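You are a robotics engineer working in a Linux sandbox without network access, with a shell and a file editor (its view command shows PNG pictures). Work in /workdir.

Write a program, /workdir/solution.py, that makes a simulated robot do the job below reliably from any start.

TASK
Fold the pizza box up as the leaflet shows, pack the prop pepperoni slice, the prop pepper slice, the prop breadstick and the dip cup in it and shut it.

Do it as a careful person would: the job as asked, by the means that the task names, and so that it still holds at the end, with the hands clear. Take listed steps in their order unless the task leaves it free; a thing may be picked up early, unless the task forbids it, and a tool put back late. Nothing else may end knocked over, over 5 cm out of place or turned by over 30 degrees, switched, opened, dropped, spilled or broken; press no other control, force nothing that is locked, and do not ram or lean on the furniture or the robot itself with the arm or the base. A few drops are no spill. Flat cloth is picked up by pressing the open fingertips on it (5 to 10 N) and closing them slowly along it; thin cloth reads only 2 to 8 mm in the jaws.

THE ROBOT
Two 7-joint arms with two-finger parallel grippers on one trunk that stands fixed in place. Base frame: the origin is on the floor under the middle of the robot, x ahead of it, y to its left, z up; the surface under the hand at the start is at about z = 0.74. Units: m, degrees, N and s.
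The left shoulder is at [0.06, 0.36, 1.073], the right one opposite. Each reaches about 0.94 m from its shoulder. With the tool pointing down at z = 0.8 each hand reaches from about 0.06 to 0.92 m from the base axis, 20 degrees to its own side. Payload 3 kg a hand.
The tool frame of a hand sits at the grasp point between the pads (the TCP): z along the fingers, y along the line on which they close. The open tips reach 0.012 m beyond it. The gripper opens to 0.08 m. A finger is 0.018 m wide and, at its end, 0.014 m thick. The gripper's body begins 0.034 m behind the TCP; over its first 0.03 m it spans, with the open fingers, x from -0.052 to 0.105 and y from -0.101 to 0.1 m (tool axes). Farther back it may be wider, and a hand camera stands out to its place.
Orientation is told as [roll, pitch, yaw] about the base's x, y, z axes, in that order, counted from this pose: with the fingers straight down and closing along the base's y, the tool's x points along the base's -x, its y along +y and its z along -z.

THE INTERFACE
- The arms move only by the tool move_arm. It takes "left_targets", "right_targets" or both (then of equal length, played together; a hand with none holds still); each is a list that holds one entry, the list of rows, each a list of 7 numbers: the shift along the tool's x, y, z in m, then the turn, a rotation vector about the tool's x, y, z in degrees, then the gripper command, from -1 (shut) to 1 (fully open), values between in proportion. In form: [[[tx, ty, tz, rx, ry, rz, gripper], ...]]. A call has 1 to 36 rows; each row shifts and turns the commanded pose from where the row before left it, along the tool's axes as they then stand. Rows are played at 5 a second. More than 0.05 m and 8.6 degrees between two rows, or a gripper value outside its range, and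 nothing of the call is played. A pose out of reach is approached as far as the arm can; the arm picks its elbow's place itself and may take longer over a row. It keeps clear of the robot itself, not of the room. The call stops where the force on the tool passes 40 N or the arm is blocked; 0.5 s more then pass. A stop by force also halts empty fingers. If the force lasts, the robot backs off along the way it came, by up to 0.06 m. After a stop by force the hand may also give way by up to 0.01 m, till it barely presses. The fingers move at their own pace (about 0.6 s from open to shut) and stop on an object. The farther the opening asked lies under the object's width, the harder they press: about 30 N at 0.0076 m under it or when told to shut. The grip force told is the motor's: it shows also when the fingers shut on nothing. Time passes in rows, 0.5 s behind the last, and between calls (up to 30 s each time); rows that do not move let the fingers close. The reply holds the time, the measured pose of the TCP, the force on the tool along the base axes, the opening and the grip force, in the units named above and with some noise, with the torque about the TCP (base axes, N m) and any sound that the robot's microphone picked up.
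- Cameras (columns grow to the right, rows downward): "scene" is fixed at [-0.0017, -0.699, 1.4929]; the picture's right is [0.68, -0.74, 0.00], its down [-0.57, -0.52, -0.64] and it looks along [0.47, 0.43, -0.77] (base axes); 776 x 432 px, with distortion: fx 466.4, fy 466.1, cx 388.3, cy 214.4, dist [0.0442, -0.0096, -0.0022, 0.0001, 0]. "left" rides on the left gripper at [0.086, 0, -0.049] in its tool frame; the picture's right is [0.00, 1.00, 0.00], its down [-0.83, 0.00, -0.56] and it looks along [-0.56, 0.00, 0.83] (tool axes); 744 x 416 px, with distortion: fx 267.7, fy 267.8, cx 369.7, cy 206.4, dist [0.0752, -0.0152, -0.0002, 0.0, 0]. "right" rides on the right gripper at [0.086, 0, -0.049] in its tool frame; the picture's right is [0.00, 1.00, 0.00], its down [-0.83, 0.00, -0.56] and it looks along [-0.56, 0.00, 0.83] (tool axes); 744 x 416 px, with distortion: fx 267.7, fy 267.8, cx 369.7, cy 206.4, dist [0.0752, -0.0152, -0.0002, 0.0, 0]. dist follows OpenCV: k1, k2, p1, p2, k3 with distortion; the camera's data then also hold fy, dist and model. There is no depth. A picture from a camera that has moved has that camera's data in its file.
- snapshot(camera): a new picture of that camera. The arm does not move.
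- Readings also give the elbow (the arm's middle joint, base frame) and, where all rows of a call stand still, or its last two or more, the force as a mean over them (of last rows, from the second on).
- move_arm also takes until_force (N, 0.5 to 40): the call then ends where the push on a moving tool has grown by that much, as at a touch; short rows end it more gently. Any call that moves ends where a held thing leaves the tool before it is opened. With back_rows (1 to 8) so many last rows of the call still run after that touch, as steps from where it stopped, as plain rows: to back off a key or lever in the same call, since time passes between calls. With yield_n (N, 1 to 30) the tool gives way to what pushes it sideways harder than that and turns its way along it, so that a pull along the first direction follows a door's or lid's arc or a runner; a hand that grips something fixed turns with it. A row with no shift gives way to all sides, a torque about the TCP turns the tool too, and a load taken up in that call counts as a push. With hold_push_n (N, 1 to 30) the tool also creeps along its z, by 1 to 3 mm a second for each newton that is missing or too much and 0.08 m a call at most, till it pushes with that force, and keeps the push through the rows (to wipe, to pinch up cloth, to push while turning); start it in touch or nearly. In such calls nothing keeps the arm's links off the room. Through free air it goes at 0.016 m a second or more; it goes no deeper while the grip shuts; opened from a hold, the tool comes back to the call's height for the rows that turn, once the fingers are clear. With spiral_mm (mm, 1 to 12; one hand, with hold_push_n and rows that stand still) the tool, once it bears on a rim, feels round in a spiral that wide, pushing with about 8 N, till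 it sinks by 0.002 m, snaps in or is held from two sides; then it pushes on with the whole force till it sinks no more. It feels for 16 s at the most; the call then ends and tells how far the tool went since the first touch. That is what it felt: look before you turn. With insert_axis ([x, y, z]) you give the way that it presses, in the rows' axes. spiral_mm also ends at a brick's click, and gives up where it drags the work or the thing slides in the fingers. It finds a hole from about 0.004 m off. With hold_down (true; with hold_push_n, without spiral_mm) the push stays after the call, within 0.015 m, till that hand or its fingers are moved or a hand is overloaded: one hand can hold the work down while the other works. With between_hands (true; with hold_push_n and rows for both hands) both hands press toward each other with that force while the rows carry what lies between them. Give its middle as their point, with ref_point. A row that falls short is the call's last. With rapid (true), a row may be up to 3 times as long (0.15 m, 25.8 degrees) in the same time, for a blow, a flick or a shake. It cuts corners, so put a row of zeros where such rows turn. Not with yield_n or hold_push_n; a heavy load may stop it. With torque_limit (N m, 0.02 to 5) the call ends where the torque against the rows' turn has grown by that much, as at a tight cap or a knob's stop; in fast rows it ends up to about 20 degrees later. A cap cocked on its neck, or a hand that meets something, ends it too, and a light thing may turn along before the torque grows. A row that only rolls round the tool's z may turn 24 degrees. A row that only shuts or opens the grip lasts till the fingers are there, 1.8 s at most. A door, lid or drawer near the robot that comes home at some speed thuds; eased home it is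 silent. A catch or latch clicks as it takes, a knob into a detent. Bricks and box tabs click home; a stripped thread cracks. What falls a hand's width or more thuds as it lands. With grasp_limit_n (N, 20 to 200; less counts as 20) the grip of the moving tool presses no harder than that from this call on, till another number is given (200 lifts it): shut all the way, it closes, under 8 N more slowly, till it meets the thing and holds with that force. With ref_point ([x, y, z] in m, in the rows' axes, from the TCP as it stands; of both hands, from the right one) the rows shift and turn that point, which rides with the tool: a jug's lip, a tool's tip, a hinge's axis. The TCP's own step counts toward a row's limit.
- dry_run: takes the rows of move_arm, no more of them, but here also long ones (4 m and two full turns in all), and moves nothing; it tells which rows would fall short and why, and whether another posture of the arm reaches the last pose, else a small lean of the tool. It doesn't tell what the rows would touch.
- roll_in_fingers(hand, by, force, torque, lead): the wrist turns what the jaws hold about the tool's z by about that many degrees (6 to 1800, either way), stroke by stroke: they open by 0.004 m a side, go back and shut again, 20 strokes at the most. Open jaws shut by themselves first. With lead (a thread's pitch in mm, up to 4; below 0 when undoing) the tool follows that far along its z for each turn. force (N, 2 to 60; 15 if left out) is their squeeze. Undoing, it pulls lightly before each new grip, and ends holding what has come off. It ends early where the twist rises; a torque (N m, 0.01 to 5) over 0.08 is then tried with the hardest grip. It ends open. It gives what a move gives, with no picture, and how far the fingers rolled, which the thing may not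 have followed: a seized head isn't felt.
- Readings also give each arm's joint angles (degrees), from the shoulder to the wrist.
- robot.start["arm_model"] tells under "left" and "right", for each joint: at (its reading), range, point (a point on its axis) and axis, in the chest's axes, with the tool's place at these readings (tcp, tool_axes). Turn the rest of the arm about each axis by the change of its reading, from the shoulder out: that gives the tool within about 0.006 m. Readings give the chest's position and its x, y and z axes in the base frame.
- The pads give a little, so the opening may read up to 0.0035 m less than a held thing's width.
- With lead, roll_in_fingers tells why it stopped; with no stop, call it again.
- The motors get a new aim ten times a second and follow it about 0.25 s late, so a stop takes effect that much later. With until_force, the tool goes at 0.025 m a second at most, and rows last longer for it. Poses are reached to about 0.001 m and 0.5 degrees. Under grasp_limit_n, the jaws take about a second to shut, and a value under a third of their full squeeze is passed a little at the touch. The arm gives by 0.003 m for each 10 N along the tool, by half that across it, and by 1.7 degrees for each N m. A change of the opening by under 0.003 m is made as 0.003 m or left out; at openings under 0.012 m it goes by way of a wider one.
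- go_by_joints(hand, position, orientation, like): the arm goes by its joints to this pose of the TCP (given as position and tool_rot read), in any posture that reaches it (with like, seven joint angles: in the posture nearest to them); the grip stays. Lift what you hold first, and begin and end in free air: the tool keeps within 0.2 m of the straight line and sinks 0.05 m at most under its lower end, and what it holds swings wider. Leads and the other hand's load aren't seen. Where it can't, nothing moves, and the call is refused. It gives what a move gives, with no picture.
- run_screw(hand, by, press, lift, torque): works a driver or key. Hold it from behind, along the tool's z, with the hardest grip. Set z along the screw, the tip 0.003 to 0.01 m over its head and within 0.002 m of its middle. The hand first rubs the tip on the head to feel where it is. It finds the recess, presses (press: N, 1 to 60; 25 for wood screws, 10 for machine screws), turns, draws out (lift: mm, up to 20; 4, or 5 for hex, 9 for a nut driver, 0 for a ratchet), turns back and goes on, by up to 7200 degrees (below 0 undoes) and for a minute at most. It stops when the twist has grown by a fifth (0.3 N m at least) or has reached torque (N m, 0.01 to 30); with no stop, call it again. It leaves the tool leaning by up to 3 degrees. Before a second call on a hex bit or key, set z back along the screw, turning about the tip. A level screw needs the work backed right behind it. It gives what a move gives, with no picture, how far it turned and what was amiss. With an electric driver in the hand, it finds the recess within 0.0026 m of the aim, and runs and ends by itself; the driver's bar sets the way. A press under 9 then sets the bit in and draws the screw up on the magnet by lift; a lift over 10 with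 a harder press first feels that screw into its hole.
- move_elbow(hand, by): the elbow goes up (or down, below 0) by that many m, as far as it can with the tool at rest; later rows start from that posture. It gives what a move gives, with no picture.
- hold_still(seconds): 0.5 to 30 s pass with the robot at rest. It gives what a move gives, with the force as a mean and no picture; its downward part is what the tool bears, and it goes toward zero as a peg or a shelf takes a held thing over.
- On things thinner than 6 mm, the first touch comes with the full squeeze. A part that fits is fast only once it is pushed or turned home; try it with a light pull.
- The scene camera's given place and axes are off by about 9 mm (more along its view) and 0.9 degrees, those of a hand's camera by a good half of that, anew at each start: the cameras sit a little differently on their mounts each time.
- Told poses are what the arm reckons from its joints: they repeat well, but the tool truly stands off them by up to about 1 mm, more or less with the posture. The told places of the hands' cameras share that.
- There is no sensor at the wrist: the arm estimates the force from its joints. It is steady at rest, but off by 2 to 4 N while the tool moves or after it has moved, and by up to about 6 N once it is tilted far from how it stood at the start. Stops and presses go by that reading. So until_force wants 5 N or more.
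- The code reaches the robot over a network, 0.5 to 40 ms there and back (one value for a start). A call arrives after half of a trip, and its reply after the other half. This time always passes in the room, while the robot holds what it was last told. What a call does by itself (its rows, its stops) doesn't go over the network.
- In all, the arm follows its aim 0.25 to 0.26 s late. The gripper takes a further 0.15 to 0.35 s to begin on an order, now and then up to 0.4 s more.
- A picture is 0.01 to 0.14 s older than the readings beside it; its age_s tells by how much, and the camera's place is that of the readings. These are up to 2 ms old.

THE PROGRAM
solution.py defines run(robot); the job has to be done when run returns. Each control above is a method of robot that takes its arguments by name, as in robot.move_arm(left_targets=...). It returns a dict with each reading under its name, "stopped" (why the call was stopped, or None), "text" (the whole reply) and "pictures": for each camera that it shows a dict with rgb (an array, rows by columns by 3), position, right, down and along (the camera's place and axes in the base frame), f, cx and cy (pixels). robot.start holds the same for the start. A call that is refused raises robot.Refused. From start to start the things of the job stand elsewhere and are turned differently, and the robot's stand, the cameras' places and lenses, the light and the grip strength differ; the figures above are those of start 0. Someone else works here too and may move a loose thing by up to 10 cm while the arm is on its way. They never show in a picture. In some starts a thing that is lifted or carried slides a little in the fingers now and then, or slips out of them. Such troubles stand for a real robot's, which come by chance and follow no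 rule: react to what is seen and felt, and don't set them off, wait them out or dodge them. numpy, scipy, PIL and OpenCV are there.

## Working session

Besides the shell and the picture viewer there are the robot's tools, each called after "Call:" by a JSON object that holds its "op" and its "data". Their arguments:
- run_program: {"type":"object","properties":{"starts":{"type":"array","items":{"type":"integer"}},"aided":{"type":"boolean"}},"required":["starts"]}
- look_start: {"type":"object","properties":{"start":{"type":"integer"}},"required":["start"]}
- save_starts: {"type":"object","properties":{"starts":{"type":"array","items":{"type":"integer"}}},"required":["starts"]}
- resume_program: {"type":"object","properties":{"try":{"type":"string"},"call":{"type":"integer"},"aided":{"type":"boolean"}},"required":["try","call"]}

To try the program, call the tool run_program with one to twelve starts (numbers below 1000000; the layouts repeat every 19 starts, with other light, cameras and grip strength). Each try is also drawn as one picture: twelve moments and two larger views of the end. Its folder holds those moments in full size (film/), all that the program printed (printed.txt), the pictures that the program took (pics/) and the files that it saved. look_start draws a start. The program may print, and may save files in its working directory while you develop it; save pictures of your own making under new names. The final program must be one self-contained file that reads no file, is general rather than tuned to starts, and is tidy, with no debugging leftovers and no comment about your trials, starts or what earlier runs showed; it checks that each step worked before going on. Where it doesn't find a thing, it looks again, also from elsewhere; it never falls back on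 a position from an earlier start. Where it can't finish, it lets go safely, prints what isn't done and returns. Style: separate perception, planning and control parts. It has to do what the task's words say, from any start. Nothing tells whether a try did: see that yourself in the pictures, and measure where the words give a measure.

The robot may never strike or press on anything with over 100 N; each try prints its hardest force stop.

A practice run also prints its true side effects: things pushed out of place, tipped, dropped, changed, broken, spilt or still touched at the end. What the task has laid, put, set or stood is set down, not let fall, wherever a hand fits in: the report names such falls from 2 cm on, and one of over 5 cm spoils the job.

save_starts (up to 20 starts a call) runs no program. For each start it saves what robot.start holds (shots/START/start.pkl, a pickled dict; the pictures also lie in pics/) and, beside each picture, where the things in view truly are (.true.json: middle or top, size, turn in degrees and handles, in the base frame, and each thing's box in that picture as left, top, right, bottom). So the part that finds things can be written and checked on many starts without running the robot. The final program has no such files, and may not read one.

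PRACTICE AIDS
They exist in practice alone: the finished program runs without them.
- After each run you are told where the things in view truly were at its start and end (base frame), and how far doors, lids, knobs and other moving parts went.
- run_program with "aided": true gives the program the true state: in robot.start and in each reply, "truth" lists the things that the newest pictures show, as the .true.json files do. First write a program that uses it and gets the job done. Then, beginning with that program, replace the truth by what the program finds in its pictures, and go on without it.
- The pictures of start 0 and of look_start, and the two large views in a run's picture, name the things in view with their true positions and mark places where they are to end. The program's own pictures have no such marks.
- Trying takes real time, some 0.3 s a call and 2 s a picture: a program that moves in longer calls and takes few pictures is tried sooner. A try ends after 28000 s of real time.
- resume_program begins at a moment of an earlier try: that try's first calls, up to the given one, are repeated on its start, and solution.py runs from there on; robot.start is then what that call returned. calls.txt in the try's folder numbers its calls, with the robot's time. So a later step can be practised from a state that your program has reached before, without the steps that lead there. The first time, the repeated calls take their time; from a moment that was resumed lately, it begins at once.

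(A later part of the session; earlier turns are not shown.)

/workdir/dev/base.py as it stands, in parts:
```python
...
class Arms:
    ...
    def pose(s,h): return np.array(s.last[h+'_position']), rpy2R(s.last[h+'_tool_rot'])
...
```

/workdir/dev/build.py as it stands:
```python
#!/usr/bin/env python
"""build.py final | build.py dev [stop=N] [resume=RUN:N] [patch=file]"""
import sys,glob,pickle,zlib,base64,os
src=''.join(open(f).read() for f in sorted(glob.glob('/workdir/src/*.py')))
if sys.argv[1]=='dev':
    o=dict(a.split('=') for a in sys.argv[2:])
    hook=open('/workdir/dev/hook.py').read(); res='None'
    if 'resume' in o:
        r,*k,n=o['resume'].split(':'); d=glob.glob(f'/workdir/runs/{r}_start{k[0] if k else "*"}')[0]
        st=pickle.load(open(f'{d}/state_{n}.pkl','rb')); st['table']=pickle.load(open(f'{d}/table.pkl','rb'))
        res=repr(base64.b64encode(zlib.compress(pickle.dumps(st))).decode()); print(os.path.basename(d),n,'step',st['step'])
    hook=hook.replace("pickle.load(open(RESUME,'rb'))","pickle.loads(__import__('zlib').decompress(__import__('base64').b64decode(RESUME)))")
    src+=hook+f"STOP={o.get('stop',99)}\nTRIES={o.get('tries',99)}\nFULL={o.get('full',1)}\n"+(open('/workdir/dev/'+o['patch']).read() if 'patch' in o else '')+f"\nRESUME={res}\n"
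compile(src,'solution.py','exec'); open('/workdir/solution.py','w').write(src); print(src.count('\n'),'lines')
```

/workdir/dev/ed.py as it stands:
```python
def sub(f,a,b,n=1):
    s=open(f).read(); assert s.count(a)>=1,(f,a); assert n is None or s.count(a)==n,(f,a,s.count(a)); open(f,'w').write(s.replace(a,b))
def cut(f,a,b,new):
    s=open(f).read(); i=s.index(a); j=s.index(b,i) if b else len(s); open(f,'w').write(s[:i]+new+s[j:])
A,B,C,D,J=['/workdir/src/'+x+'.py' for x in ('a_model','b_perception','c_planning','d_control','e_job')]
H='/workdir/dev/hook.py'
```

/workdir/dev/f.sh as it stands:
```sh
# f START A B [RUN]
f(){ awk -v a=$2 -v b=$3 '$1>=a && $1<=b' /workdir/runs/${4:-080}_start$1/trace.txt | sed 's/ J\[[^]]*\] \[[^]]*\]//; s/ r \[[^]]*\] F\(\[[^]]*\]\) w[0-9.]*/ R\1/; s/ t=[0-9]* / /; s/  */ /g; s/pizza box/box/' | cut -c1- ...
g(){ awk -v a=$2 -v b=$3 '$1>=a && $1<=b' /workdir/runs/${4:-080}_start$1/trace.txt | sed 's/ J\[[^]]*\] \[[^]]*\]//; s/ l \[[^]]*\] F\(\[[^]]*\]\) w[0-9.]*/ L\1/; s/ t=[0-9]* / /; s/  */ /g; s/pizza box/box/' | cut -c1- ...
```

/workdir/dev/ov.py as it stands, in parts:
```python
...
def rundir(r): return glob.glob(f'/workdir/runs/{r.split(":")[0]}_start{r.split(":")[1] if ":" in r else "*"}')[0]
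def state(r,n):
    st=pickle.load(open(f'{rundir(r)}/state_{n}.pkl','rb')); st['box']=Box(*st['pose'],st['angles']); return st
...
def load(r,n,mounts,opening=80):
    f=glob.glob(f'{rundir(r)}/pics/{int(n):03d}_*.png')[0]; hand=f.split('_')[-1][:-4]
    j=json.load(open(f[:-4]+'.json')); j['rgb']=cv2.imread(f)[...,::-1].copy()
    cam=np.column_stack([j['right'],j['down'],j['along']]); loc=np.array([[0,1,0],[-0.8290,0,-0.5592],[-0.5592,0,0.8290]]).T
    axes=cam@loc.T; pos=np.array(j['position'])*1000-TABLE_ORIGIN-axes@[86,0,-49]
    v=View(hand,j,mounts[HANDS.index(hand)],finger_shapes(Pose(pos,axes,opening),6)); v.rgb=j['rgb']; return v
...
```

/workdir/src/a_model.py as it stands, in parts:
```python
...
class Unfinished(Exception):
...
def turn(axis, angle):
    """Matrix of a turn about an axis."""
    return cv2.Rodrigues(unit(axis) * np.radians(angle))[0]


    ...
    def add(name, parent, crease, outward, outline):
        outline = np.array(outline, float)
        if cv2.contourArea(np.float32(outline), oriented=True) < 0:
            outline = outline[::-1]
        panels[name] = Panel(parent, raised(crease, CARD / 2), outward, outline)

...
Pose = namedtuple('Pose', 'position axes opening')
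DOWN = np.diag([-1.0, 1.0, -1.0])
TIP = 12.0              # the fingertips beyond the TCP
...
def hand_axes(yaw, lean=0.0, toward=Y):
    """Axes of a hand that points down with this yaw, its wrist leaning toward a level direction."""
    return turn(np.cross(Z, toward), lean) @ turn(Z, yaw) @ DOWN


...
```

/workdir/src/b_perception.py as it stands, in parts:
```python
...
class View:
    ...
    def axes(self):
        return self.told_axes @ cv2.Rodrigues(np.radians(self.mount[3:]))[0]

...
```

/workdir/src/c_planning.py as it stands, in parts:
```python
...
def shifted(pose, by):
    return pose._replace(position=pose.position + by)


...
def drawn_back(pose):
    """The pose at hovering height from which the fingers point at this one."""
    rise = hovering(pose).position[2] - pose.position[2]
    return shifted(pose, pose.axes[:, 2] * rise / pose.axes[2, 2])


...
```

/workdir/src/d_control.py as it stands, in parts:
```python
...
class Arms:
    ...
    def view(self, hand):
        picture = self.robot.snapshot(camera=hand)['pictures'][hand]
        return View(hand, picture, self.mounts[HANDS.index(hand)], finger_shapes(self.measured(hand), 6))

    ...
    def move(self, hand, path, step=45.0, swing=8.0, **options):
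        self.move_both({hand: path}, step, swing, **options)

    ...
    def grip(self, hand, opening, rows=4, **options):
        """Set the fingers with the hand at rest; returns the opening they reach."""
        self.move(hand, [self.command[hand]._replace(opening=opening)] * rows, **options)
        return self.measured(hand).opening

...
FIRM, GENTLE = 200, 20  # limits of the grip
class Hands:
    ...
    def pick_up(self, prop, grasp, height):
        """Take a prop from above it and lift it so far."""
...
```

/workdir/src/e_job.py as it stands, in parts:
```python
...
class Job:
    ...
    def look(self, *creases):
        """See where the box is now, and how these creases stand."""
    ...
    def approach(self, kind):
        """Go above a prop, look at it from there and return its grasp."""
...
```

Call:
{"op": "resume_program", "data": {"try": "084_start33", "call": 459, "aided": true}}

```text
start 33: the program ran to its end; ended at 559 s after 99 calls; force stops 0; side effects: none; picture: runs/085_start33/film.png
truly, at the start (base frame, m): pizza box middle [0.553, -0.274, 0.741], turned -168.0 degrees; prop pepperoni slice middle [0.317, 0.085, 0.751], turned 63.0 degrees; pizza box inside top [0.553, -0.275, 0.743], turned -168.0 degrees; prop pepper slice middle [0.488, 0.118, 0.751], turned -142.0 degrees; prop breadstick middle [0.586, -0.014, 0.751], turned 108.0 degrees; dip cup middle [0.635, 0.218, 0.753], turned 138.0 degrees; pizza box left side middle [0.668, -0.25, 0.741], turned to 0.0 degrees (shut 90.0, open 0.0); pizza box back wall middle [0.577, -0.393, 0.741], turned to -0.0 degrees (shut 90.0, open 0.0); pizza box front wall middle [0.528, -0.154, 0.741], turned to -0.0 degrees (shut 90.0, open 0.0); pizza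 box left back ear middle [0.692, -0.37, 0.741], turned to 0.0 degrees (shut 90.0, open 0.0); pizza box left front ear middle [0.643, -0.13, 0.741], turned to -0.0 degrees (shut 90.0, open 0.0); pizza box wall top middle [0.523, -0.126, 0.741], turned to -0.0 degrees (shut 90.0, open 0.0); pizza box right side middle [0.438, -0.297, 0.741], turned to 0.0 degrees (shut 90.0, open 0.0); leaflet middle [0.842, -0.339, 0.873], turned -87.0 degrees; pizza box inner wall middle [0.517, -0.098, 0.741], turned to 0.0 degrees (shut 90.0, open 0.0); pizza box right back ear middle [0.462, -0.416, 0.741], turned to 0.0 degrees (shut 90.0, open 0.0)
truly, at the end (base frame, m): pizza box middle [0.46, -0.056, 0.742], turned -180.0 degrees; pizza box inside top [0.46, -0.057, 0.743], turned -180.0 degrees; prop pepper slice middle [0.682, 0.114, 0.751], turned -172.0 degrees; prop breadstick middle [0.79, 0.176, 0.751], turned 168.0 degrees; dip cup middle [0.662, 0.217, 0.753], turned 138.0 degrees; pizza box wall top middle [0.459, 0.038, 0.793], turned to 88.5 degrees (shut 90.0, open 0.0); pizza box right front ear middle [0.397, 0.037, 0.767], turned to 89.6 degrees (shut 90.0, open 0.0); pizza box front wall middle [0.459, 0.041, 0.767], turned to 89.4 degrees (shut 90.0, open 0.0); pizza box inner wall middle [0.46, 0.034, 0.768], turned to 90.7 degrees (shut 90.0, open 0.0); pizza box right lid wing middle [0.355, -0.299, 0.742], turned to 0.4 degrees (shut 90.0, open 0.0); pizza box lid middle [0.462, -0.295, 0.741], turned to 0.0 degrees (shut 90.0, open 0.0); pizza box right side middle [0.369, -0.056, 0.767], turned to 89.7 degrees (shut 90.0, open 0.0); pizza box lid flap middle [0.463, -0.407, 0.742], turned to 0.0 degrees (shut 90.0, open 0.0); pizza box right back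 ear middle [0.398, -0.15, 0.767], turned to 89.5 degrees (shut 90.0, open 0.0); pizza box back wall middle [0.461, -0.178, 0.742], turned to -0.0 degrees (shut 90.0, open 0.0); pizza box left lid wing middle [0.569, -0.298, 0.742], turned to 0.1 degrees (shut 90.0, open 0.0)
truly, parts that move: pizza box left side turns from 90 (shut) to 0 (open) degrees: 0 at the start, 0 to 146.8 on the way, 89.2 at the end; pizza box back wall turns from 90 (shut) to 0 (open) degrees: -0 at the start, -0.9 to 11.5 on the way, -0 at the end; pizza box front wall turns from 90 (shut) to 0 (open) degrees: -0 at the start, -0 to 91.1 on the way, 89.4 at the end; pizza box left back ear turns from 90 (shut) to 0 (open) degrees: 0 at the start, -27.9 to 147.4 on the way, 87 at the end; pizza box left front ear turns from 90 (shut) to 0 (open) degrees: -0 at the start, -27.9 to 148 on the way, 89.6 at the end; pizza box wall top turns from 90 (shut) to 0 (open) degrees: -0 at the start, -0 to 98.1 on the way, 88.5 at the end; pizza box right side turns from 90 (shut) to 0 (open) degrees: 0 at the start, 0 to 142.1 on the way, 89.7 at the end; pizza box inner wall turns from 90 (shut) to 0 (open) degrees: 0 at the start, 0 to 109.7 on the way, 90.7 at the end
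clicks 2 cpu 2 real 165s
```

```bash
cd /workdir; . dev/f.sh; f 33 500 580 085 | cut -c1-120; python dev/build.py dev resume=084:16:1019
```

```text
501 fold_front:1445 l [458.7 33. 27.9] F[-0.8 -4.5 2.4] w23.0 R[ 0.5 4.5 -1.5] box[ 460 -54 2 -179] In=65 Fr=89 Top=95 
503 fold_front:1445 l [458.4 33.8 28.5] F[-0.8 -4.4 3.4] w21.3 R[ 0.7 4.9 -2.1] In=72 Top=90 
505 pinch_front:1466 l [458.4 35. 28.7] F[-1.3 -4.3 1.9] w19.2 R[ 0.7 5.2 -2. ] In=80 Top=85 
507 pinch_front:1467 l [458.5 35.2 28.7] F[-1.1 -4.1 2. ] w18.9 R[ 0.7 5. -1.9] In=82 
509 pinch_front:1466 l [458.9 35.3 30.7] F[-0.4 -4.7 0.2] w17.8 R[ 0.9 4. -1.1] In=86 Top=81 
511 pinch_front:1467 l [458.9 36.2 31. ] F[ 0.6 -2.8 0.9] w15.4 R[ 0.3 2.8 -0.3] In=96 Top=75 
513 pinch_front:1466 l [458.6 37.3 32.9] F[-0.6 -4. -0.9] w12.4 R[-0.1 2.5 1.5] box[ 460 -54 4 -179] In=104 Top=71 
515 pinch_front:1467 l [458.8 37.5 32.9] F[-0.4 -3.6 -0.9] w11.6 R[-0.1 2.7 1.4] In=105 
517 pinch_front:1466 l [458.6 37.8 35.4] F[ 1.7 -2. -2.6] w9.7 R[-0.4 1.2 2.8] In=109 
519 pinch_front:1467 l [458.6 37.8 35.4] F[ 1.6 -2. -3.4] w9.2 R[-0.9 0.7 3.9] 
521 click_front:1477 l [458.6 37.7 35.3] F[ 1.8 -2.1 -2.7] w9.2 R[-0.3 1.2 2.7] 
523 click_front:1480 l [458.8 37.5 33.1] F[ 1.5 -2.8 -0.1] w9.2 R[-0.2 1.3 2.4] 
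525 click_front:1480 l [458.7 37.7 30.9] F[ 1.5 -2.6 2. ] w9.2 R[0.1 0.9 0.7] 
527 click_front:1480 l [458.8 37.6 28.1] F[ 1.3 -1.2 3.1] w9.2 R[-0.8 1. -0.9] box[ 460 -56 1 -180] Top=73 
529 click_front:1480 l [458.8 37.6 28.1] F[-1.3 1.1 12.1] w9.2 R[-0.8 0.9 -0.8] 
531 click_front:1480 l [458.9 37.5 28. ] F[-3.8 3.1 19.3] w9.2 R[-0.2 0.1 -1.4] In=107 
533 click_front:1480 l [459. 37.5 27. ] F[-5.5 4. 23.5] w9.2 R[ 0.4 -0.1 -1.8] In=100 Top=80 heard: click, click
535 click_front:1483 l [458.7 37.8 27. ] F[ 1.1 -1.5 2.6] w9.2 R[-1.5 0.1 -1.3] 
537 let_go:1299 l [458.8 37.7 26. ] F[ 1.5 -2. -0.1] w32.4 R[-0.7 0.7 -0.9] 
539 click_front:1485 l [458.6 35. 72.5] F[ 2.1 -1.5 1.1] w0.0 R[-0.7 0.8 -0.8] 
541 click_front:1487 l [459.6 34.2 66.3] F[-7.2 1.8 21.4] w0.0 R[ 1.7 0.3 -2.4] Top=88 In=91 Fr=90 
543 lift:1213 l [459.4 35.5 142.3] F[ 1.4 -0.9 0.9] w0.0 R[ 0. 0.3 -1.1] 
545 let_go:1299 l [459.8 35.7 142.2] F[ 1.8 -0.4 0.6] w0.0 R[-0.3 0.1 -0.5] 
547 lift:1213 l [459.9 35.9 141.9] F[ 0.9 -2.5 1. ] w0.0 R[ 0.3 0.9 -2.6] 
549 go:1243 l [459.6 35.6 142. ] F[ 0.6 -2.5 0.4] w0.0 R[ 0.1 0.9 -2.2] 
551 go:1243 l [459.5 84.9 142. ] F[ 1.2 -1.1 -0.5] w0.0 R[ 0.7 0.9 -0.3] 
553 go:1244 l [379.1 85.5 240.3] F[ 1.5 -2.6 1.3] w79.9 R[-0.3 0.3 -1.3] 
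555 swing:1190 l [379.2 83.9 240.1] F[ 1.2 -1.7 1.3] w79.9 R[-0.3 0.5 -1. ] 
084_start16 1019 step 8
2013 lines
```

Call:
{"op": "resume_program", "data": {"try": "084_start16", "call": 1019, "aided": true}}

```text
start 16: the program ran to its end; ended at 1066 s after 49 calls; force stops 1, the hardest at 40 N; side effects: none; picture: runs/086_start16/film.png
truly, at the start (base frame, m): pizza box middle [0.546, -0.208, 0.741], turned 133.0 degrees; prop pepperoni slice middle [0.568, 0.071, 0.751], turned -172.0 degrees; pizza box inside top [0.545, -0.209, 0.743], turned 133.0 degrees; prop pepper slice middle [0.686, 0.042, 0.751], turned -131.0 degrees; prop breadstick middle [0.728, 0.142, 0.751], turned -50.0 degrees; dip cup middle [0.404, -0.006, 0.753], turned 176.0 degrees; pizza box left side middle [0.626, -0.293, 0.741], turned to 0.0 degrees (shut 90.0, open 0.0); pizza box back wall middle [0.456, -0.291, 0.741], turned to -0.0 degrees (shut 90.0, open 0.0); pizza box left back ear middle [0.537, -0.376, 0.741], turned to 0.0 degrees (shut 90.0, open 0.0); pizza box front wall middle [0.635, -0.124, 0.741], turned to -0.0 degrees (shut 90.0, open 0.0); pizza box right side middle [0.466, -0.122, 0.741], turned to 0.0 degrees (shut 90.0, open 0.0); pizza box left front ear middle [0.715, -0.21, 0.741], turned to -0.0 degrees (shut 90.0, open 0.0); pizza box wall top middle [0.657, -0.105, 0.741], turned to -0.0 degrees (shut 90.0, open 0.0); pizza box right back ear middle [0.377, -0.205, 0.741], turned to 0.0 degrees (shut 90.0, open 0.0); pizza box inner wall middle [0.677, -0.085, 0.741], turned to 0.0 degrees (shut 90.0, open 0.0); pizza box right front ear middle [0.556, -0.038, 0.741], turned to -0.0 degrees (shut 90.0, open 0.0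)
truly, at the end (base frame, m): pizza box middle [0.49, 0.092, 0.741], turned -178.0 degrees; pizza box wall top middle [0.487, 0.186, 0.793], turned to 83.7 degrees (shut 90.0, open 0.0); pizza box right front ear middle [0.425, 0.184, 0.767], turned to 89.6 degrees (shut 90.0, open 0.0); pizza box front wall middle [0.487, 0.189, 0.767], turned to 89.5 degrees (shut 90.0, open 0.0); pizza box inner wall middle [0.488, 0.182, 0.768], turned to 95.4 degrees (shut 90.0, open 0.0); pizza box lid flap middle [0.488, 0.178, 0.765], turned to 86.0 degrees (shut 90.0, open 0.0); pizza box lid middle [0.49, 0.086, 0.789], turned to 93.9 degrees (shut 90.0, open 0.0); pizza box right side middle [0.399, 0.09, 0.767], turned to 89.6 degrees (shut 90.0, open 0.0); pizza box right lid wing middle [0.405, 0.086, 0.769], turned to 94.5 degrees (shut 90.0, open 0.0); pizza box left side middle [0.582, 0.095, 0.767], turned to 89.6 degrees (shut 90.0, open 0.0); pizza box right back ear middle [0.43, -0.003, 0.767], turned to 89.5 degrees (shut 90.0, open 0.0); pizza box back wall middle [0.493, -0.005, 0.767], turned to 88.2 degrees (shut 90.0, open 0.0)
truly, parts that move: pizza box left side turns from 90 (shut) to 0 (open) degrees: 0 at the start, -0.1 to 146.1 on the way, 89.6 at the end; pizza box back wall turns from 90 (shut) to 0 (open) degrees: -0 at the start, -0.8 to 90.5 on the way, 88.2 at the end; pizza box left back ear turns from 90 (shut) to 0 (open) degrees: 0 at the start, -27.6 to 148.4 on the way, 90.1 at the end; pizza box front wall turns from 90 (shut) to 0 (open) degrees: -0 at the start, -0 to 91.2 on the way, 89.5 at the end; pizza box right side turns from 90 (shut) to 0 (open) degrees: 0 at the start, -0.1 to 142.8 on the way, 89.6 at the end; pizza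 box left front ear turns from 90 (shut) to 0 (open) degrees: -0 at the start, -27.6 to 150.6 on the way, 89.6 at the end; pizza box wall top turns from 90 (shut) to 0 (open) degrees: -0 at the start, -0 to 97.9 on the way, 83.7 at the end; pizza box right back ear turns from 90 (shut) to 0 (open) degrees: 0 at the start, -18.4 to 148 on the way, 89.5 at the end
ALL DONE
clicks 2 cpu 5 real 84s
```

```bash
cd /workdir; . dev/f.sh; g 16 1040 1070 086 | cut -c1-130; tail -9 runs/084_start20/looks.txt; python - <<'E'
import sys; sys.path.insert(0,'dev')
from ov import *
r='084:20'; d=rundir(r)
for n in sorted(int(f.split('_')[-1][:-4]) for f in glob.glob(d+'/state_*.pkl'))[-7:]:
    st=state(r,n); print(n,st['step'],st['packed'],{k:p[1] for k,p in st['props'].items()})
E
sed -n 1,110p src/b_perception.py
```

```text
1041 shut_lid:1524 L[-0.6 1.9 -0.9] r [492.2 30.4 71.8] F[ 0.8 -2.2 4.5] w59.9 Fl=105 Lid=82 
1043 shut_lid:1525 L[-1.4 -1.3 -0.7] r [491.8 31.2 70.5] F[ 0.8 -1.2 3. ] w60.2 Fl=95 
1045 shut_lid:1527 L[-1.5 -1.3 -0.7] r [491.7 31.9 67.2] F[ 0. -0.1 4.2] w59.9 Lid=89 Fl=91 
1047 shut_lid:1527 L[-1.5 -1.3 -0.8] r [491.8 32.1 65.9] F[-2.4 -2.9 12.4] w59.9 Lid=92 Fl=89 
1049 shut_lid:1527 L[-1.6 -1.3 -0.8] r [491.8 32.1 65.7] F[-2.3 -2.2 18.3] w59.9 
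1051 shut_lid:1528 L[-1.6 -1.3 -0.7] r [492.4 32.6 65.8] F[-1.4 -1.7 18.4] w59.9 
1053 shut_lid:1529 L[-1.4 -1.3 -0.7] r [488.6 151.2 81.3] F[-0.3 -0.2 0.8] w59.9 
1055 shut_lid:1530 L[-1.4 -1.2 -0.8] r [488.5 153.2 61.4] F[-2.4 -0.3 10.8] w59.9 Fl=87 
1057 lift:1213 L[-1.1 -1. -0.9] r [489. 150.8 212.5] F[0. 0.2 0.9] w59.9 Lid=94 
1059 go:1243 L[-0.2 0.1 -0.3] r [489.2 150.7 212.2] F[-0.2 0.4 0. ] w59.9 
1061 go:1243 L[-0.4 -0.5 -1.8] r [ 499.6 -289.9 211.1] F[-1.1 0.9 0.8] w59.9 
1063 go:1244 L[-0.8 -1.1 -0.8] r [ 420.7 -291.7 291.8] F[ 1. -1.1 -0.4] w80.1 
1065 swing:1190 L[-1. -0.1 -1. ] r [ 420. -290.7 291.7] F[-0.7 0.7 -0.2] w80.1 
#519 t526  q0.93 [494.5  93.4  -0.3] err[-0.4 -1.3 -0.3] Fl=78/78
#569 t590  q0.93 [492.8  93.2   0.5] err[-0.4 -1.1 -0.3] NW=94/95
#616 t647  q0.88 [489.4  93.8   1.2] err[-0.6 -1.3 -0.1] FW=94/94
#651 t694  q0.91 [489.6  90.    1.1] err[ -0.2 -13.    0.4] Bk=40/-0 Lid=10/11
#680 t727  q0.92 [488.7  90.2   1.2] err[-0.5 -1.4 -0.1] 
#711 t756  q0.91 [487.3  90.7   1.5] err[-0.3 -1.6 -0.3] 
#740 t785  q0.90 [487.1  90.9   1.6] err[-0.6 -1.4 -0.2] 
#769 t812  q0.91 [487.1  90.9   1.6] err[-0.5 -1.4 -0.3] 
#814 t865  q0.84 [487.1  90.    1.6] err[-0.3 -1.1  0. ] Bk=90/90 Lid=92/93 Fl=75/88 FS=96/89
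616 6 set() {'pepperoni slice': array([568.5, 285.9, 179.6]), 'breadstick': array([439.2, 295.9, 177.5]), 'dip cup': array([737.5, 230.9, 180.1]), 'pepper slice': array([711.6,  85.2,  58.9])}
651 7 set() {'pepperoni slice': array([569.1, 285.9, 179. ]), 'breadstick': array([439.4, 295.7, 177.7]), 'dip cup': array([738.4, 230.6,  90.5]), 'pepper slice': array([711.6,  85.2,  58.9])}
680 7 set() {'pepperoni slice': array([455.5,  46.3,   1.4]), 'breadstick': array([439.3, 295.7, 177.7]), 'dip cup': array([738.4, 230.9, 105.3]), 'pepper slice': array([711.6,  85.2,  58.9])}
711 7 {'pepperoni slice'} {'pepperoni slice': array([455.5,  46.3,   1.4]), 'breadstick': array([439.4, 295.6, 177.6]), 'dip cup': array([737.8, 230.9, 179.9]), 'pepper slice': array([452.6, 128.9, 180.7])}
740 7 {'pepper slice', 'pepperoni slice'} {'pepperoni slice': array([455.5,  46.3,   1.4]), 'breadstick': array([526.6,  60. ,   1.9]), 'dip cup': array([737.8, 230.9, 180. ]), 'pepper slice': array([452.6, 128.9, 180.7])}
769 8 {'dip cup', 'pepper slice', 'pepperoni slice', 'breadstick'} {'pepperoni slice': array([455.5,  46.3,   1.4]), 'breadstick': array([526.6,  60. ,   1.9]), 'dip cup': array([523.5, 139.9,   0. ]), 'pepper slice': array([452.6, 128.9, 180.7])}
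814 9 {'dip cup', 'pepper slice', 'pepperoni slice', 'breadstick'} {'pepperoni slice': array([455.5,  46.3,   1.4]), 'breadstick': array([526.6,  60. ,   1.9]), 'dip cup': array([523.5, 139.9,   0. ]), 'pepper slice': array([452.6, 128.9, 180.7])}


# ======================================================================================
# Perception
# ======================================================================================

TABLE_TINT = -0.15      # log(blue / red), counted from the table's, above which a pixel is table
FOOD_TINT = -0.62       # ... below which it is one of the coloured props
PEPPER_GREEN = -0.52    # log(green / red), counted likewise, that most of the pepper topping exceeds
MOUNT_SPREAD = np.array([3.5, 3.5, 3.5, 0.4, 0.4, 0.4])


class View:
    """A picture of a hand camera. mount is that camera's error of place and axes, shared by its views."""

    def __init__(self, hand, picture, mount, fingers):
        self.hand, self.mount = hand, mount
        self.told_position = np.asarray(picture['position']) * 1000 - TABLE_ORIGIN
        told = np.column_stack([picture['right'], picture['down'], picture['along']])
        self.told_axes = Rotation.from_matrix(told).as_matrix()
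        self.focal = np.array([picture['f'], picture.get('fy', picture['f'])])
        self.centre = np.array([picture['cx'], picture['cy']])
        self.distortion = picture.get('dist', np.zeros(5))
        rgb = np.float32(picture['rgb'])
        self.red = rgb[..., 0].copy()
        self.usable = np.ones(self.red.shape, np.float32)
        for finger in fingers:
            outline = cv2.convexHull(np.int32(self.project(finger)))
            cv2.fillConvexPoly(self.usable, outline, 0)
        soft = cv2.blur(rgb, (3, 3)) + 4
        tint, greenness = np.log(soft[..., 2] / soft[..., 0]), np.log(soft[..., 1] / soft[..., 0])
        table = (self.usable > 0) & (tint > np.percentile(tint[self.usable > 0], 98) - 0.12)
        self.tint, self.greenness = tint - np.median(tint[table]), greenness - np.median(greenness[table])

    @property
    def position(self):
        return self.told_position + self.told_axes @ self.mount[:3]

    @property
    def axes(self):
        return self.told_axes @ cv2.Rodrigues(np.radians(self.mount[3:]))[0]

    def project(self, points):
        """Pixels of points of the table frame; far outside the picture for points behind the lens."""
        local = (points - self.position) @ self.axes
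        depth = np.maximum(local[..., 2], 1e-3)
        x, y = local[..., 0] / depth, local[..., 1] / depth
        r = np.minimum(x * x + y * y, 3.5)
        k1, k2, p1, p2, k3 = self.distortion
        scale = 1 + r * (k1 + r * (k2 + r * k3))
        x, y = np.clip(x, -9, 9), np.clip(y, -9, 9)
        bent = np.stack([x * scale + 2 * p1 * x * y + p2 * (r + 2 * x * x),
                         y * scale + p1 * (r + 2 * y * y) + 2 * p2 * x * y], -1)
        return bent * self.focal + self.centre

    def sample(self, image, pixels):
        pixels = np.float32(pixels)
        flat = pixels.reshape(-1, pixels.shape[-2], 2)
        return cv2.remap(image, flat, None, cv2.INTER_LINEAR).reshape(pixels.shape[:-1])

    def from_above(self, grid):
        """The tint, and where it is seen, over a grid on the table."""
        pixels = self.project(raised(grid.points, 0))
        return self.sample(self.tint, pixels), self.sample(self.usable, pixels) > 0.99

    def on_table(self, points):
        """Where points seem to lie on the table, seen from this camera."""
        eye = self.position
        return eye[:2] + (points[:, :2] - eye[:2]) * (eye[2] / np.maximum(eye[2] - points[:, 2:], 30))


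class Grid:
    """A square raster on the table: columns along x, rows along y."""

    def __init__(self, middle, reach, step):
        self.step = step
        ticks = step * np.arange(-int(reach / step), int(reach / step) + 1)
        self.points = np.stack(np.meshgrid(ticks + middle[0], ticks + middle[1]), -1)
        self.shape = self.points.shape[:2]

    def cells(self, points):
        return (np.asarray(points)[..., :2] - self.points[0, 0]) / self.step

    def places(self, cells):
        return cells * self.step + self.points[0, 0]

    def paint(self, shapes):
        """Mask of the convex hulls of these sets of points."""
        mask = np.zeros(self.shape, np.uint8)
        for shape in shapes:
            cv2.fillConvexPoly(mask, cv2.convexHull(np.int32(self.cells(shape) * 16)), 1, shift=4)
        return mask

    def grown(self, mask, by):
        size = 2 * int(round(by / self.step)) + 1
        return cv2.dilate(np.uint8(mask), cv2.getStructuringElement(cv2.MORPH_ELLIPSE, (size, size)))

    def distance(self, mask):
        """Distance of each cell from the mask."""
        return cv2.distanceTransform(np.uint8(mask == 0), cv2.DIST_L2, 5) * self.step

    def look_up(self, image, points):
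        column, row = np.moveaxis(np.int32(np.round(self.cells(points))), -1, 0)
        return image[np.clip(row, 0, self.shape[0] - 1), np.clip(column, 0, self.shape[1] - 1)]


# --- The box: its outline is searched from above, then its edges are fitted ---------------

class EdgeModel:
    """Points along the edges of the panels, and the planes that bound each panel."""
```

```bash
cd /workdir; python - <<'E'
import sys; sys.path.insert(0,'dev')
from ov import *
for d in sorted(glob.glob('runs/08[04]_start*')):
    out=set()
    for n,cam,truth,w in pickle.load(open(d+'/truth.pkl','rb')):
        if not w: continue
        ax=Rotation.from_euler('xyz',w[cam+'_tool_rot'],degrees=True).as_matrix()@DOWN
        z=w[cam+'_position'][2]*1000-740
        if z<75 and abs(ax[2,0])>0.1: out.add((cam[0],int(round(np.degrees(np.arcsin(ax[2,0])))),int(z)))
    if out: print(d,out)
E
cat > dev/p_tumble.py <<'E'

def PATCH(job,spy):
    arms,hands=job.arms,job.hands
    def tumble(kind,place,angle,z,yaw=-60):
        g=job.approach(kind); hands.pick_up(job.props[kind],g,64)
        up=hand_axes(yaw)
        arms.move('left',[Pose(np.array([*place,170.]),up,None)],20,6)
        arms.move('left',[Pose(np.array([*place,170.]),up@turn(Y,angle),None),Pose(np.array([*place,z]),up@turn(Y,angle),None)],20,6)
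        hands.laden.clear(); arms.grip('left',80,5)
        arms.move('left',[Pose(np.array([*place,200.]),up@turn(Y,angle),None),Pose(np.array([*place,200.]),up,None)],grasp_limit_n=FIRM)
        arms.move('left',[Pose(np.array([*place,142.]),up,None)]); arms.view('left')
    def pack():
        tumble('pepper slice',(700,90),105,75,0)
        tumble('dip cup',(720,215),62,42,0)
        job.look(); raise SystemExit
    job.pack=pack
E
python -c "
import sys; sys.path.insert(0,'dev')
from ov import *
print(hand_axes(0)@turn(Y,30))"; python dev/build.py dev resume=084:20:651 patch=p_tumble.py
```

```text
runs/080_start6 {('l', -10, 51), ('l', -28, 46)}
runs/084_start17 {('l', -10, 48)}
runs/084_start18 {('l', -10, 53), ('l', -10, 49)}
runs/084_start21 {('l', -10, 50)}
runs/084_start25 {('l', -28, 50)}
runs/084_start27 {('l', -10, 47)}
runs/084_start28 {('l', -10, 51)}
[[-0.9  0.  -0.5]
 [ 0.   1.   0. ]
 [ 0.5  0.  -0.9]]
084_start20 651 step 7
2029 lines
```

```bash
cd /workdir; python - <<'E'
import sys; sys.path.insert(0,'/workdir/dev')
from ed import *
f='/workdir/dev/p_tumble.py'
sub(f,"""        tumble('pepper slice',(700,90),105,75,0)
        tumble('dip cup',(720,215),62,42,0)
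""","""        tumble('pepper slice',(680,130),112,165,-200)
        tumble('dip cup',(730,270),64,44,-190)
""")
E
python dev/build.py dev resume=084:20:651 patch=p_tumble.py
```

```text
084_start20 651 step 7
2029 lines
```

Call:
{"op": "resume_program", "data": {"try": "084_start20", "call": 651, "aided": true}}

```text
start 20: the program ran to its end; ended at 738 s after 34 calls; force stops 0; side effects: none; picture: runs/087_start20/film.png
truly, at the start (base frame, m): pizza box middle [0.555, -0.224, 0.741], turned 174.0 degrees; prop pepperoni slice middle [0.566, 0.167, 0.751], turned 0.0 degrees; pizza box inside top [0.555, -0.226, 0.743], turned 174.0 degrees; prop pepper slice middle [0.709, 0.087, 0.751], turned -121.0 degrees; prop breadstick middle [0.54, 0.056, 0.751], turned -166.0 degrees; dip cup middle [0.737, 0.233, 0.753], turned -179.0 degrees; pizza box left side middle [0.671, -0.236, 0.741], turned to 0.0 degrees (shut 90.0, open 0.0); pizza box front wall middle [0.567, -0.102, 0.741], turned to -0.0 degrees (shut 90.0, open 0.0); pizza box right side middle [0.438, -0.212, 0.741], turned to 0.0 degrees (shut 90.0, open 0.0); pizza box back wall middle [0.543, -0.346, 0.741], turned to -0.0 degrees (shut 90.0, open 0.0); pizza box wall top middle [0.57, -0.074, 0.741], turned to -0.0 degrees (shut 90.0, open 0.0); pizza box left front ear middle [0.683, -0.114, 0.741], turned to -0.0 degrees (shut 90.0, open 0.0); pizza box right front ear middle [0.45, -0.091, 0.741], turned to -0.0 degrees (shut 90.0, open 0.0); pizza box inner wall middle [0.573, -0.045, 0.741], turned to 0.0 degrees (shut 90.0, open 0.0); pizza box left back ear middle [0.659, -0.357, 0.741], turned to 0.0 degrees (shut 90.0, open 0.0); pizza box right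 back ear middle [0.426, -0.334, 0.741], turned to 0.0 degrees (shut 90.0, open 0.0)
truly, at the end (base frame, m): pizza box middle [0.49, 0.092, 0.741], turned -179.0 degrees; pizza box inside top [0.49, 0.09, 0.743], turned -179.0 degrees; prop pepper slice middle [0.709, 0.087, 0.751], turned -120.0 degrees; dip cup middle [0.737, 0.233, 0.753], turned -179.0 degrees; pizza box left front ear middle [0.55, 0.187, 0.768], turned to 89.6 degrees (shut 90.0, open 0.0); pizza box left side middle [0.582, 0.094, 0.767], turned to 89.0 degrees (shut 90.0, open 0.0); pizza box inner wall middle [0.488, 0.181, 0.768], turned to 94.8 degrees (shut 90.0, open 0.0); pizza box lid flap middle [0.496, -0.15, 0.93], turned to 77.7 degrees (shut 90.0, open 0.0); pizza box back wall middle [0.493, -0.025, 0.758], turned to 39.0 degrees (shut 90.0, open 0.0); pizza box right side middle [0.398, 0.089, 0.767], turned to 89.5 degrees (shut 90.0, open 0.0); pizza box right lid wing middle [0.409, -0.093, 0.859], turned to 94.9 degrees (shut 90.0, open 0.0); pizza box right back ear middle [0.429, -0.003, 0.767], turned to 89.0 degrees (shut 90.0, open 0.0); pizza box lid middle [0.495, -0.104, 0.844], turned to 10.8 degrees (shut 90.0, open 0.0)
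truly, parts that move: pizza box left side turns from 90 (shut) to 0 (open) degrees: 0 at the start, 0 to 146.1 on the way, 89 at the end; pizza box front wall turns from 90 (shut) to 0 (open) degrees: -0 at the start, -0.2 to 91.2 on the way, 89.5 at the end; pizza box right side turns from 90 (shut) to 0 (open) degrees: 0 at the start, 0 to 141.8 on the way, 89.5 at the end; pizza box back wall turns from 90 (shut) to 0 (open) degrees: -0 at the start, -0.8 to 39 on the way, 39 at the end; pizza box wall top turns from 90 (shut) to 0 (open) degrees: -0 at the start, -0.1 to 98.1 on the way, 84.3 at the end; pizza box left front ear turns from 90 (shut) to 0 (open) degrees: -0 at the start, -27.6 to 149.8 on the way, 89.6 at the end; pizza box right front ear turns from 90 (shut) to 0 (open) degrees: -0 at the start, -15 to 149.3 on the way, 89.6 at the end; pizza box inner wall turns from 90 (shut) to 0 (open) degrees: 0 at the start, 0 to 108.8 on the way, 94.8 at the end
STOPPED pack the props : a pose was out of reach
clicks 2 cpu 2 real 52s
```

```bash
cd /workdir; tail -14 runs/087_start20/trace.txt | cut -c1-330 | head -8
```

```text
657 pick_up:1538 t=700 l [707.8  84.6  48.3] F[-3.1  0.2  1.9] w79.9 r [ 417.1 -288.   292.2] F[-0.5 -0.1  0.6] w79.8 J[20 49 4 88 -4 44 -6] [ 11 -30 0 154 0 56 10] 
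660 pick_up:1542 t=702 l [709.7  85.7  19.1] F[-1.   0.   3.5] w79.9 r [ 417.1 -288.   292.2] F[-0.5  0.   0.5] w79.8 J[20 53 4 86 -4 42 -6] [ 11 -30 0 154 0 56 10] 
662 pick_up:1544 t=705 l [709.6  85.5  19.2] F[-1.   0.   3.5] w54.6 r [ 417.1 -288.   292.2] F[-0.5  0.   0.6] w79.8 J[20 53 4 86 -4 42 -6] [ 11 -30 0 154 0 56 10] 
664 carry:1557 t=706 l [709.4  86.2  83.7] F[-1.8 -0.1  0.8] w54.6 r [ 417.2 -288.   292.2] F[-0.5 -0.1  0.6] w79.8 J[20 45 4 88 -4 47 -6] [ 11 -30 0 154 0 56 10] pepper sl[ 708   87   76 -121] 
666 tumble:2018 t=713 l [680.6 130.2 170.6] F[-1.4  0.1  1.1] w54.6 r [ 417.1 -288.   292.3] F[-1.1 -0.3  0.2] w79.8 J[ -11 36 36 100 -26 53 -164] [ 11 -30 0 154 0 56 10] pepper sl[682 130 162  70] 
668 tumble:2019 t=717 l [680.2 130.9 171. ] F[-1.6  0.8  0. ] w54.6 r [ 417.2 -287.3  292.1] F[-0.9 -1.8  0.5] w79.8 J[ -52 69 72 122 -164 40 -77] [ 11 -30 0 154 0 56 10] pepper sl[688 128 169  70] left hand out of reach, approached as far as the arm can: row 12 (row 12: joint 5 at its end (1 is at the shoulder); short by 0.0 m 
670 carry:1557 t=724 l [709.3  84.7  86.8] F[-1.1  0.1  1.8] w54.6 r [ 417.1 -287.7  292. ] F[-0.4 -1.2  1. ] w79.8 J[-26 82 77 83 -80 78 24] [ 11 -30 0 154 0 56 10] pepper sl[ 708   85   78 -121] 
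672 carry:1555 t=728 l [710.   85.8  19.5] F[-3.4 -0.6  0.8] w54.6 r [ 417.1 -287.7  292. ] F[-0.4 -1.1  0.7] w79.8 J[-23 84 70 81 -80 71 25] [ 11 -30 0 154 0 56 10] pepper sl[ 709   87   11 -120] 
```

```bash
cd /workdir; python - <<'E'
import sys; sys.path.insert(0,'/workdir/dev')
from ed import *
f='/workdir/dev/p_tumble.py'
sub(f,"""        tumble('pepper slice',(680,130),112,165,-200)
        tumble('dip cup',(730,270),64,44,-190)
""","""        tumble('pepper slice',(700,40),108,140,70)
        tumble('dip cup',(700,180),64,44,70)
""")
E
python dev/build.py dev resume=084:20:651 patch=p_tumble.py
```

```text
084_start20 651 step 7
2029 lines
```

Call:
{"op": "resume_program", "data": {"try": "084_start20", "call": 651, "aided": true}}

```text
start 20: the program ran to its end; ended at 756 s after 56 calls; force stops 0; side effects: pizza pepper was dropped, not set down; prop pepper slice was let fall 7 cm into its place; picture: runs/088_start20/film.png
truly, at the start (base frame, m): pizza box middle [0.555, -0.224, 0.741], turned 174.0 degrees; prop pepperoni slice middle [0.566, 0.167, 0.751], turned 0.0 degrees; pizza box inside top [0.555, -0.226, 0.743], turned 174.0 degrees; prop pepper slice middle [0.709, 0.087, 0.751], turned -121.0 degrees; prop breadstick middle [0.54, 0.056, 0.751], turned -166.0 degrees; dip cup middle [0.737, 0.233, 0.753], turned -179.0 degrees; pizza box left side middle [0.671, -0.236, 0.741], turned to 0.0 degrees (shut 90.0, open 0.0); pizza box front wall middle [0.567, -0.102, 0.741], turned to -0.0 degrees (shut 90.0, open 0.0); pizza box right side middle [0.438, -0.212, 0.741], turned to 0.0 degrees (shut 90.0, open 0.0); pizza box back wall middle [0.543, -0.346, 0.741], turned to -0.0 degrees (shut 90.0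, open 0.0); pizza box wall top middle [0.57, -0.074, 0.741], turned to -0.0 degrees (shut 90.0, open 0.0); pizza box left front ear middle [0.683, -0.114, 0.741], turned to -0.0 degrees (shut 90.0, open 0.0); pizza box right front ear middle [0.45, -0.091, 0.741], turned to -0.0 degrees (shut 90.0, open 0.0); pizza box inner wall middle [0.573, -0.045, 0.741], turned to 0.0 degrees (shut 90.0, open 0.0); pizza box left back ear middle [0.659, -0.357, 0.741], turned to 0.0 degrees (shut 90.0, open 0.0); pizza box right back ear middle [0.426, -0.334, 0.741], turned to 0.0 degrees (shut 90.0, open 0.0)
truly, at the end (base frame, m): pizza box middle [0.49, 0.092, 0.741], turned -179.0 degrees; prop pepperoni slice middle [0.567, 0.287, 0.751], turned 0.0 degrees; pizza box inside top [0.49, 0.09, 0.743], turned -179.0 degrees; prop pepper slice middle [0.708, -0.009, 0.751], turned 1.0 degrees; prop breadstick middle [0.439, 0.297, 0.751], turned 178.0 degrees; dip cup middle [0.686, 0.144, 0.753], turned -54.0 degrees; pizza box lid flap middle [0.496, -0.15, 0.93], turned to 77.7 degrees (shut 90.0, open 0.0); pizza box wall top middle [0.488, 0.185, 0.793], turned to 84.3 degrees (shut 90.0, open 0.0); pizza box right front ear middle [0.425, 0.184, 0.767], turned to 89.6 degrees (shut 90.0, open 0.0); pizza box front wall middle [0.487, 0.188, 0.767], turned to 89.5 degrees (shut 90.0, open 0.0); pizza box inner wall middle [0.488, 0.181, 0.768], turned to 94.8 degrees (shut 90.0, open 0.0); pizza box right side middle [0.398, 0.089, 0.767], turned to 89.5 degrees (shut 90.0, open 0.0); pizza box left front ear middle [0.55, 0.187, 0.768], turned to 89.6 degrees (shut 90.0, open 0.0); pizza box right lid wing middle [0.409, -0.093, 0.859], turned to 94.9 degrees (shut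 90.0, open 0.0); pizza box lid middle [0.495, -0.104, 0.844], turned to 10.8 degrees (shut 90.0, open 0.0); pizza box left side middle [0.582, 0.094, 0.767], turned to 89.0 degrees (shut 90.0, open 0.0)
truly, parts that move: pizza box left side turns from 90 (shut) to 0 (open) degrees: 0 at the start, 0 to 89 on the way, 89 at the end; pizza box front wall turns from 90 (shut) to 0 (open) degrees: -0 at the start, -0 to 89.5 on the way, 89.5 at the end; pizza box right side turns from 90 (shut) to 0 (open) degrees: 0 at the start, 0 to 89.5 on the way, 89.5 at the end; pizza box back wall turns from 90 (shut) to 0 (open) degrees: -0 at the start, -0 to 39 on the way, 39 at the end; pizza box wall top turns from 90 (shut) to 0 (open) degrees: -0 at the start, -0 to 84.3 on the way, 84.3 at the end; pizza box left front ear turns from 90 (shut) to 0 (open) degrees: -0 at the start, -0 to 89.6 on the way, 89.6 at the end; pizza box right front ear turns from 90 (shut) to 0 (open) degrees: -0 at the start, -0 to 89.6 on the way, 89.6 at the end; pizza box inner wall turns from 90 (shut) to 0 (open) degrees: 0 at the start, 0 to 94.8 on the way, 94.8 at the end
clicks 2 cpu 2 real 70s
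```

```bash
cd /workdir; ls runs/088_start20/pics | grep png; python - <<'E'
import cv2,glob,numpy as np
f=sorted(glob.glob('runs/088_start20/pics/*left.png'))[-4:]; print(f)
ims=[cv2.imread(x) for x in f]
cv2.imwrite('v/a.png',np.vstack([np.hstack(ims[:2]),np.hstack(ims[2:])]))
E
```

```text
702_right.png
707_left.png
710_left.png
727_left.png
730_left.png
733_left.png
751_left.png
758_left.png
759_right.png
['runs/088_start20/pics/730_left.png', 'runs/088_start20/pics/733_left.png', 'runs/088_start20/pics/751_left.png', 'runs/088_start20/pics/758_left.png']
```

View /workdir/v/a.png

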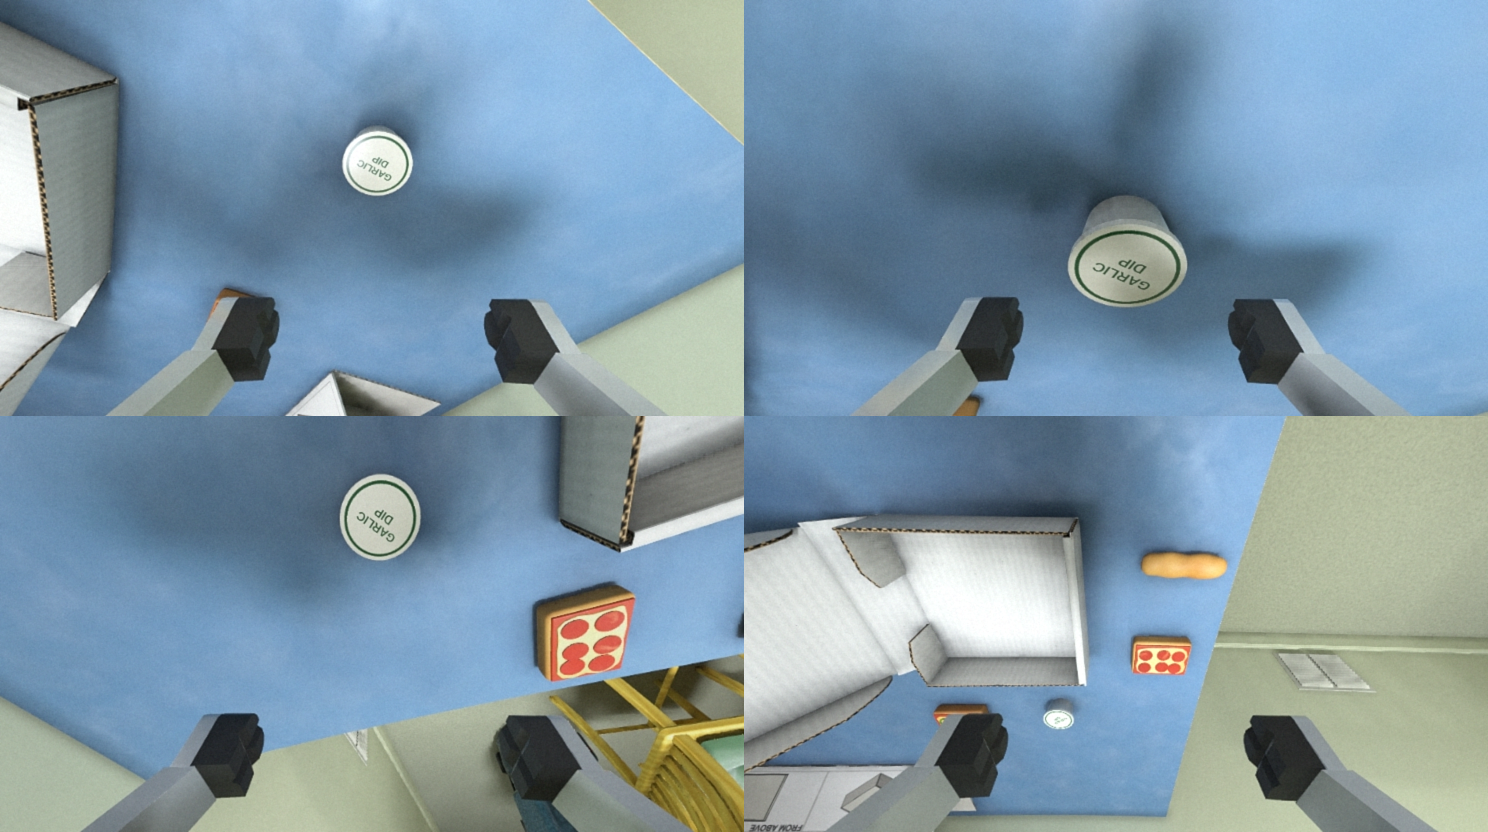

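```bash
cd /workdir; cat > dev/p_tumble.py <<'E'

def PATCH(job,spy):
    arms,hands=job.arms,job.hands
    def tumble(kind,place,first,angle,z,yaw,push=0):
        g=job.approach(kind); tips=g.pose.position+TIP*g.pose.axes[:,2]; ax=g.pose.axes@turn(Y,first)
        g=g._replace(pose=Pose(tips-TIP*ax[:,2]+2*Z,ax,g.pose.opening))
        arms.move('left',[drawn_back(g.pose),g.pose],20); arms.grip('left',0,8,grasp_limit_n=GENTLE); arms.move('left',[shifted(g.pose,64*Z)._replace(opening=None)],20)
        up=hand_axes(yaw)
        arms.move('left',[Pose(np.array([*place,170.]),up,None)],20,6)
        arms.move('left',[Pose(np.array([*place,170.]),up@turn(Y,angle),None),Pose(np.array([*place,z]),up@turn(Y,angle),None)],20,6)
        arms.grip('left',80,5)
        arms.move('left',[Pose(np.array([*place,200.]),up@turn(Y,angle),None),Pose(np.array([*place,200.]),up,None)],grasp_limit_n=FIRM)
        arms.move('left',[Pose(np.array([*place,142.]),up,None)]); arms.view('left')
    def pack():
        tumble('pepper slice',(700,40),-26,104,125,70)
        tumble('dip cup',(700,180),-26,54,30,70)
        job.look(); raise SystemExit
    job.pack=pack
E
python dev/build.py dev resume=084:20:651 patch=p_tumble.py
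```

```text
084_start20 651 step 7
2031 lines
```

Call:
{"op": "resume_program", "data": {"try": "084_start20", "call": 651, "aided": true}}

```text
start 20: the program ran to its end; ended at 755 s after 52 calls; force stops 0; side effects: pizza pepper was dropped, not set down; prop pepper slice was let fall 9 cm into its place; picture: runs/089_start20/film.png
truly, at the start (base frame, m): pizza box middle [0.555, -0.224, 0.741], turned 174.0 degrees; prop pepperoni slice middle [0.566, 0.167, 0.751], turned 0.0 degrees; pizza box inside top [0.555, -0.226, 0.743], turned 174.0 degrees; prop pepper slice middle [0.709, 0.087, 0.751], turned -121.0 degrees; prop breadstick middle [0.54, 0.056, 0.751], turned -166.0 degrees; dip cup middle [0.737, 0.233, 0.753], turned -179.0 degrees; pizza box left side middle [0.671, -0.236, 0.741], turned to 0.0 degrees (shut 90.0, open 0.0); pizza box front wall middle [0.567, -0.102, 0.741], turned to -0.0 degrees (shut 90.0, open 0.0); pizza box right side middle [0.438, -0.212, 0.741], turned to 0.0 degrees (shut 90.0, open 0.0); pizza box back wall middle [0.543, -0.346, 0.741], turned to -0.0 degrees (shut 90.0, open 0.0); pizza box wall top middle [0.57, -0.074, 0.741], turned to -0.0 degrees (shut 90.0, open 0.0); pizza box left front ear middle [0.683, -0.114, 0.741], turned to -0.0 degrees (shut 90.0, open 0.0); pizza box right front ear middle [0.45, -0.091, 0.741], turned to -0.0 degrees (shut 90.0, open 0.0); pizza box inner wall middle [0.573, -0.045, 0.741], turned to 0.0 degrees (shut 90.0, open 0.0); pizza box left back ear middle [0.659, -0.357, 0.741], turned to 0.0 degrees (shut 90.0, open 0.0); pizza box right back ear middle [0.426, -0.334, 0.741], turned to 0.0 degrees (shut 90.0, open 0.0)
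truly, at the end (base frame, m): pizza box middle [0.49, 0.092, 0.741], turned -179.0 degrees; prop pepperoni slice middle [0.567, 0.287, 0.751], turned 0.0 degrees; pizza box inside top [0.49, 0.09, 0.743], turned -179.0 degrees; prop pepper slice middle [0.694, 0.025, 0.751], turned -20.0 degrees; prop breadstick middle [0.439, 0.297, 0.751], turned 178.0 degrees; dip cup middle [0.699, 0.166, 0.76], turned -26.0 degrees; pizza box lid flap middle [0.496, -0.15, 0.93], turned to 77.7 degrees (shut 90.0, open 0.0); pizza box wall top middle [0.488, 0.185, 0.793], turned to 84.3 degrees (shut 90.0, open 0.0); pizza box right front ear middle [0.425, 0.184, 0.767], turned to 89.6 degrees (shut 90.0, open 0.0); pizza box front wall middle [0.487, 0.188, 0.767], turned to 89.5 degrees (shut 90.0, open 0.0); pizza box inner wall middle [0.488, 0.181, 0.768], turned to 94.8 degrees (shut 90.0, open 0.0); pizza box right side middle [0.398, 0.089, 0.767], turned to 89.5 degrees (shut 90.0, open 0.0); pizza box left front ear middle [0.55, 0.187, 0.768], turned to 89.6 degrees (shut 90.0, open 0.0); pizza box right lid wing middle [0.409, -0.093, 0.859], turned to 94.9 degrees (shut 90.0, open 0.0); pizza box lid middle [0.495, -0.104, 0.844], turned to 10.8 degrees (shut 90.0, open 0.0); pizza box left side middle [0.582, 0.094, 0.767], turned to 89.0 degrees (shut 90.0, open 0.0)
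truly, parts that move: pizza box left side turns from 90 (shut) to 0 (open) degrees: 0 at the start, 0 to 89 on the way, 89 at the end; pizza box front wall turns from 90 (shut) to 0 (open) degrees: -0 at the start, -0 to 89.5 on the way, 89.5 at the end; pizza box right side turns from 90 (shut) to 0 (open) degrees: 0 at the start, 0 to 89.5 on the way, 89.5 at the end; pizza box back wall turns from 90 (shut) to 0 (open) degrees: -0 at the start, -0 to 39 on the way, 39 at the end; pizza box wall top turns from 90 (shut) to 0 (open) degrees: -0 at the start, -0 to 84.3 on the way, 84.3 at the end; pizza box left front ear turns from 90 (shut) to 0 (open) degrees: -0 at the start, -0 to 89.6 on the way, 89.6 at the end; pizza box right front ear turns from 90 (shut) to 0 (open) degrees: -0 at the start, -0 to 89.6 on the way, 89.6 at the end; pizza box inner wall turns from 90 (shut) to 0 (open) degrees: 0 at the start, 0 to 94.8 on the way, 94.8 at the end
clicks 2 cpu 2 real 79s
```

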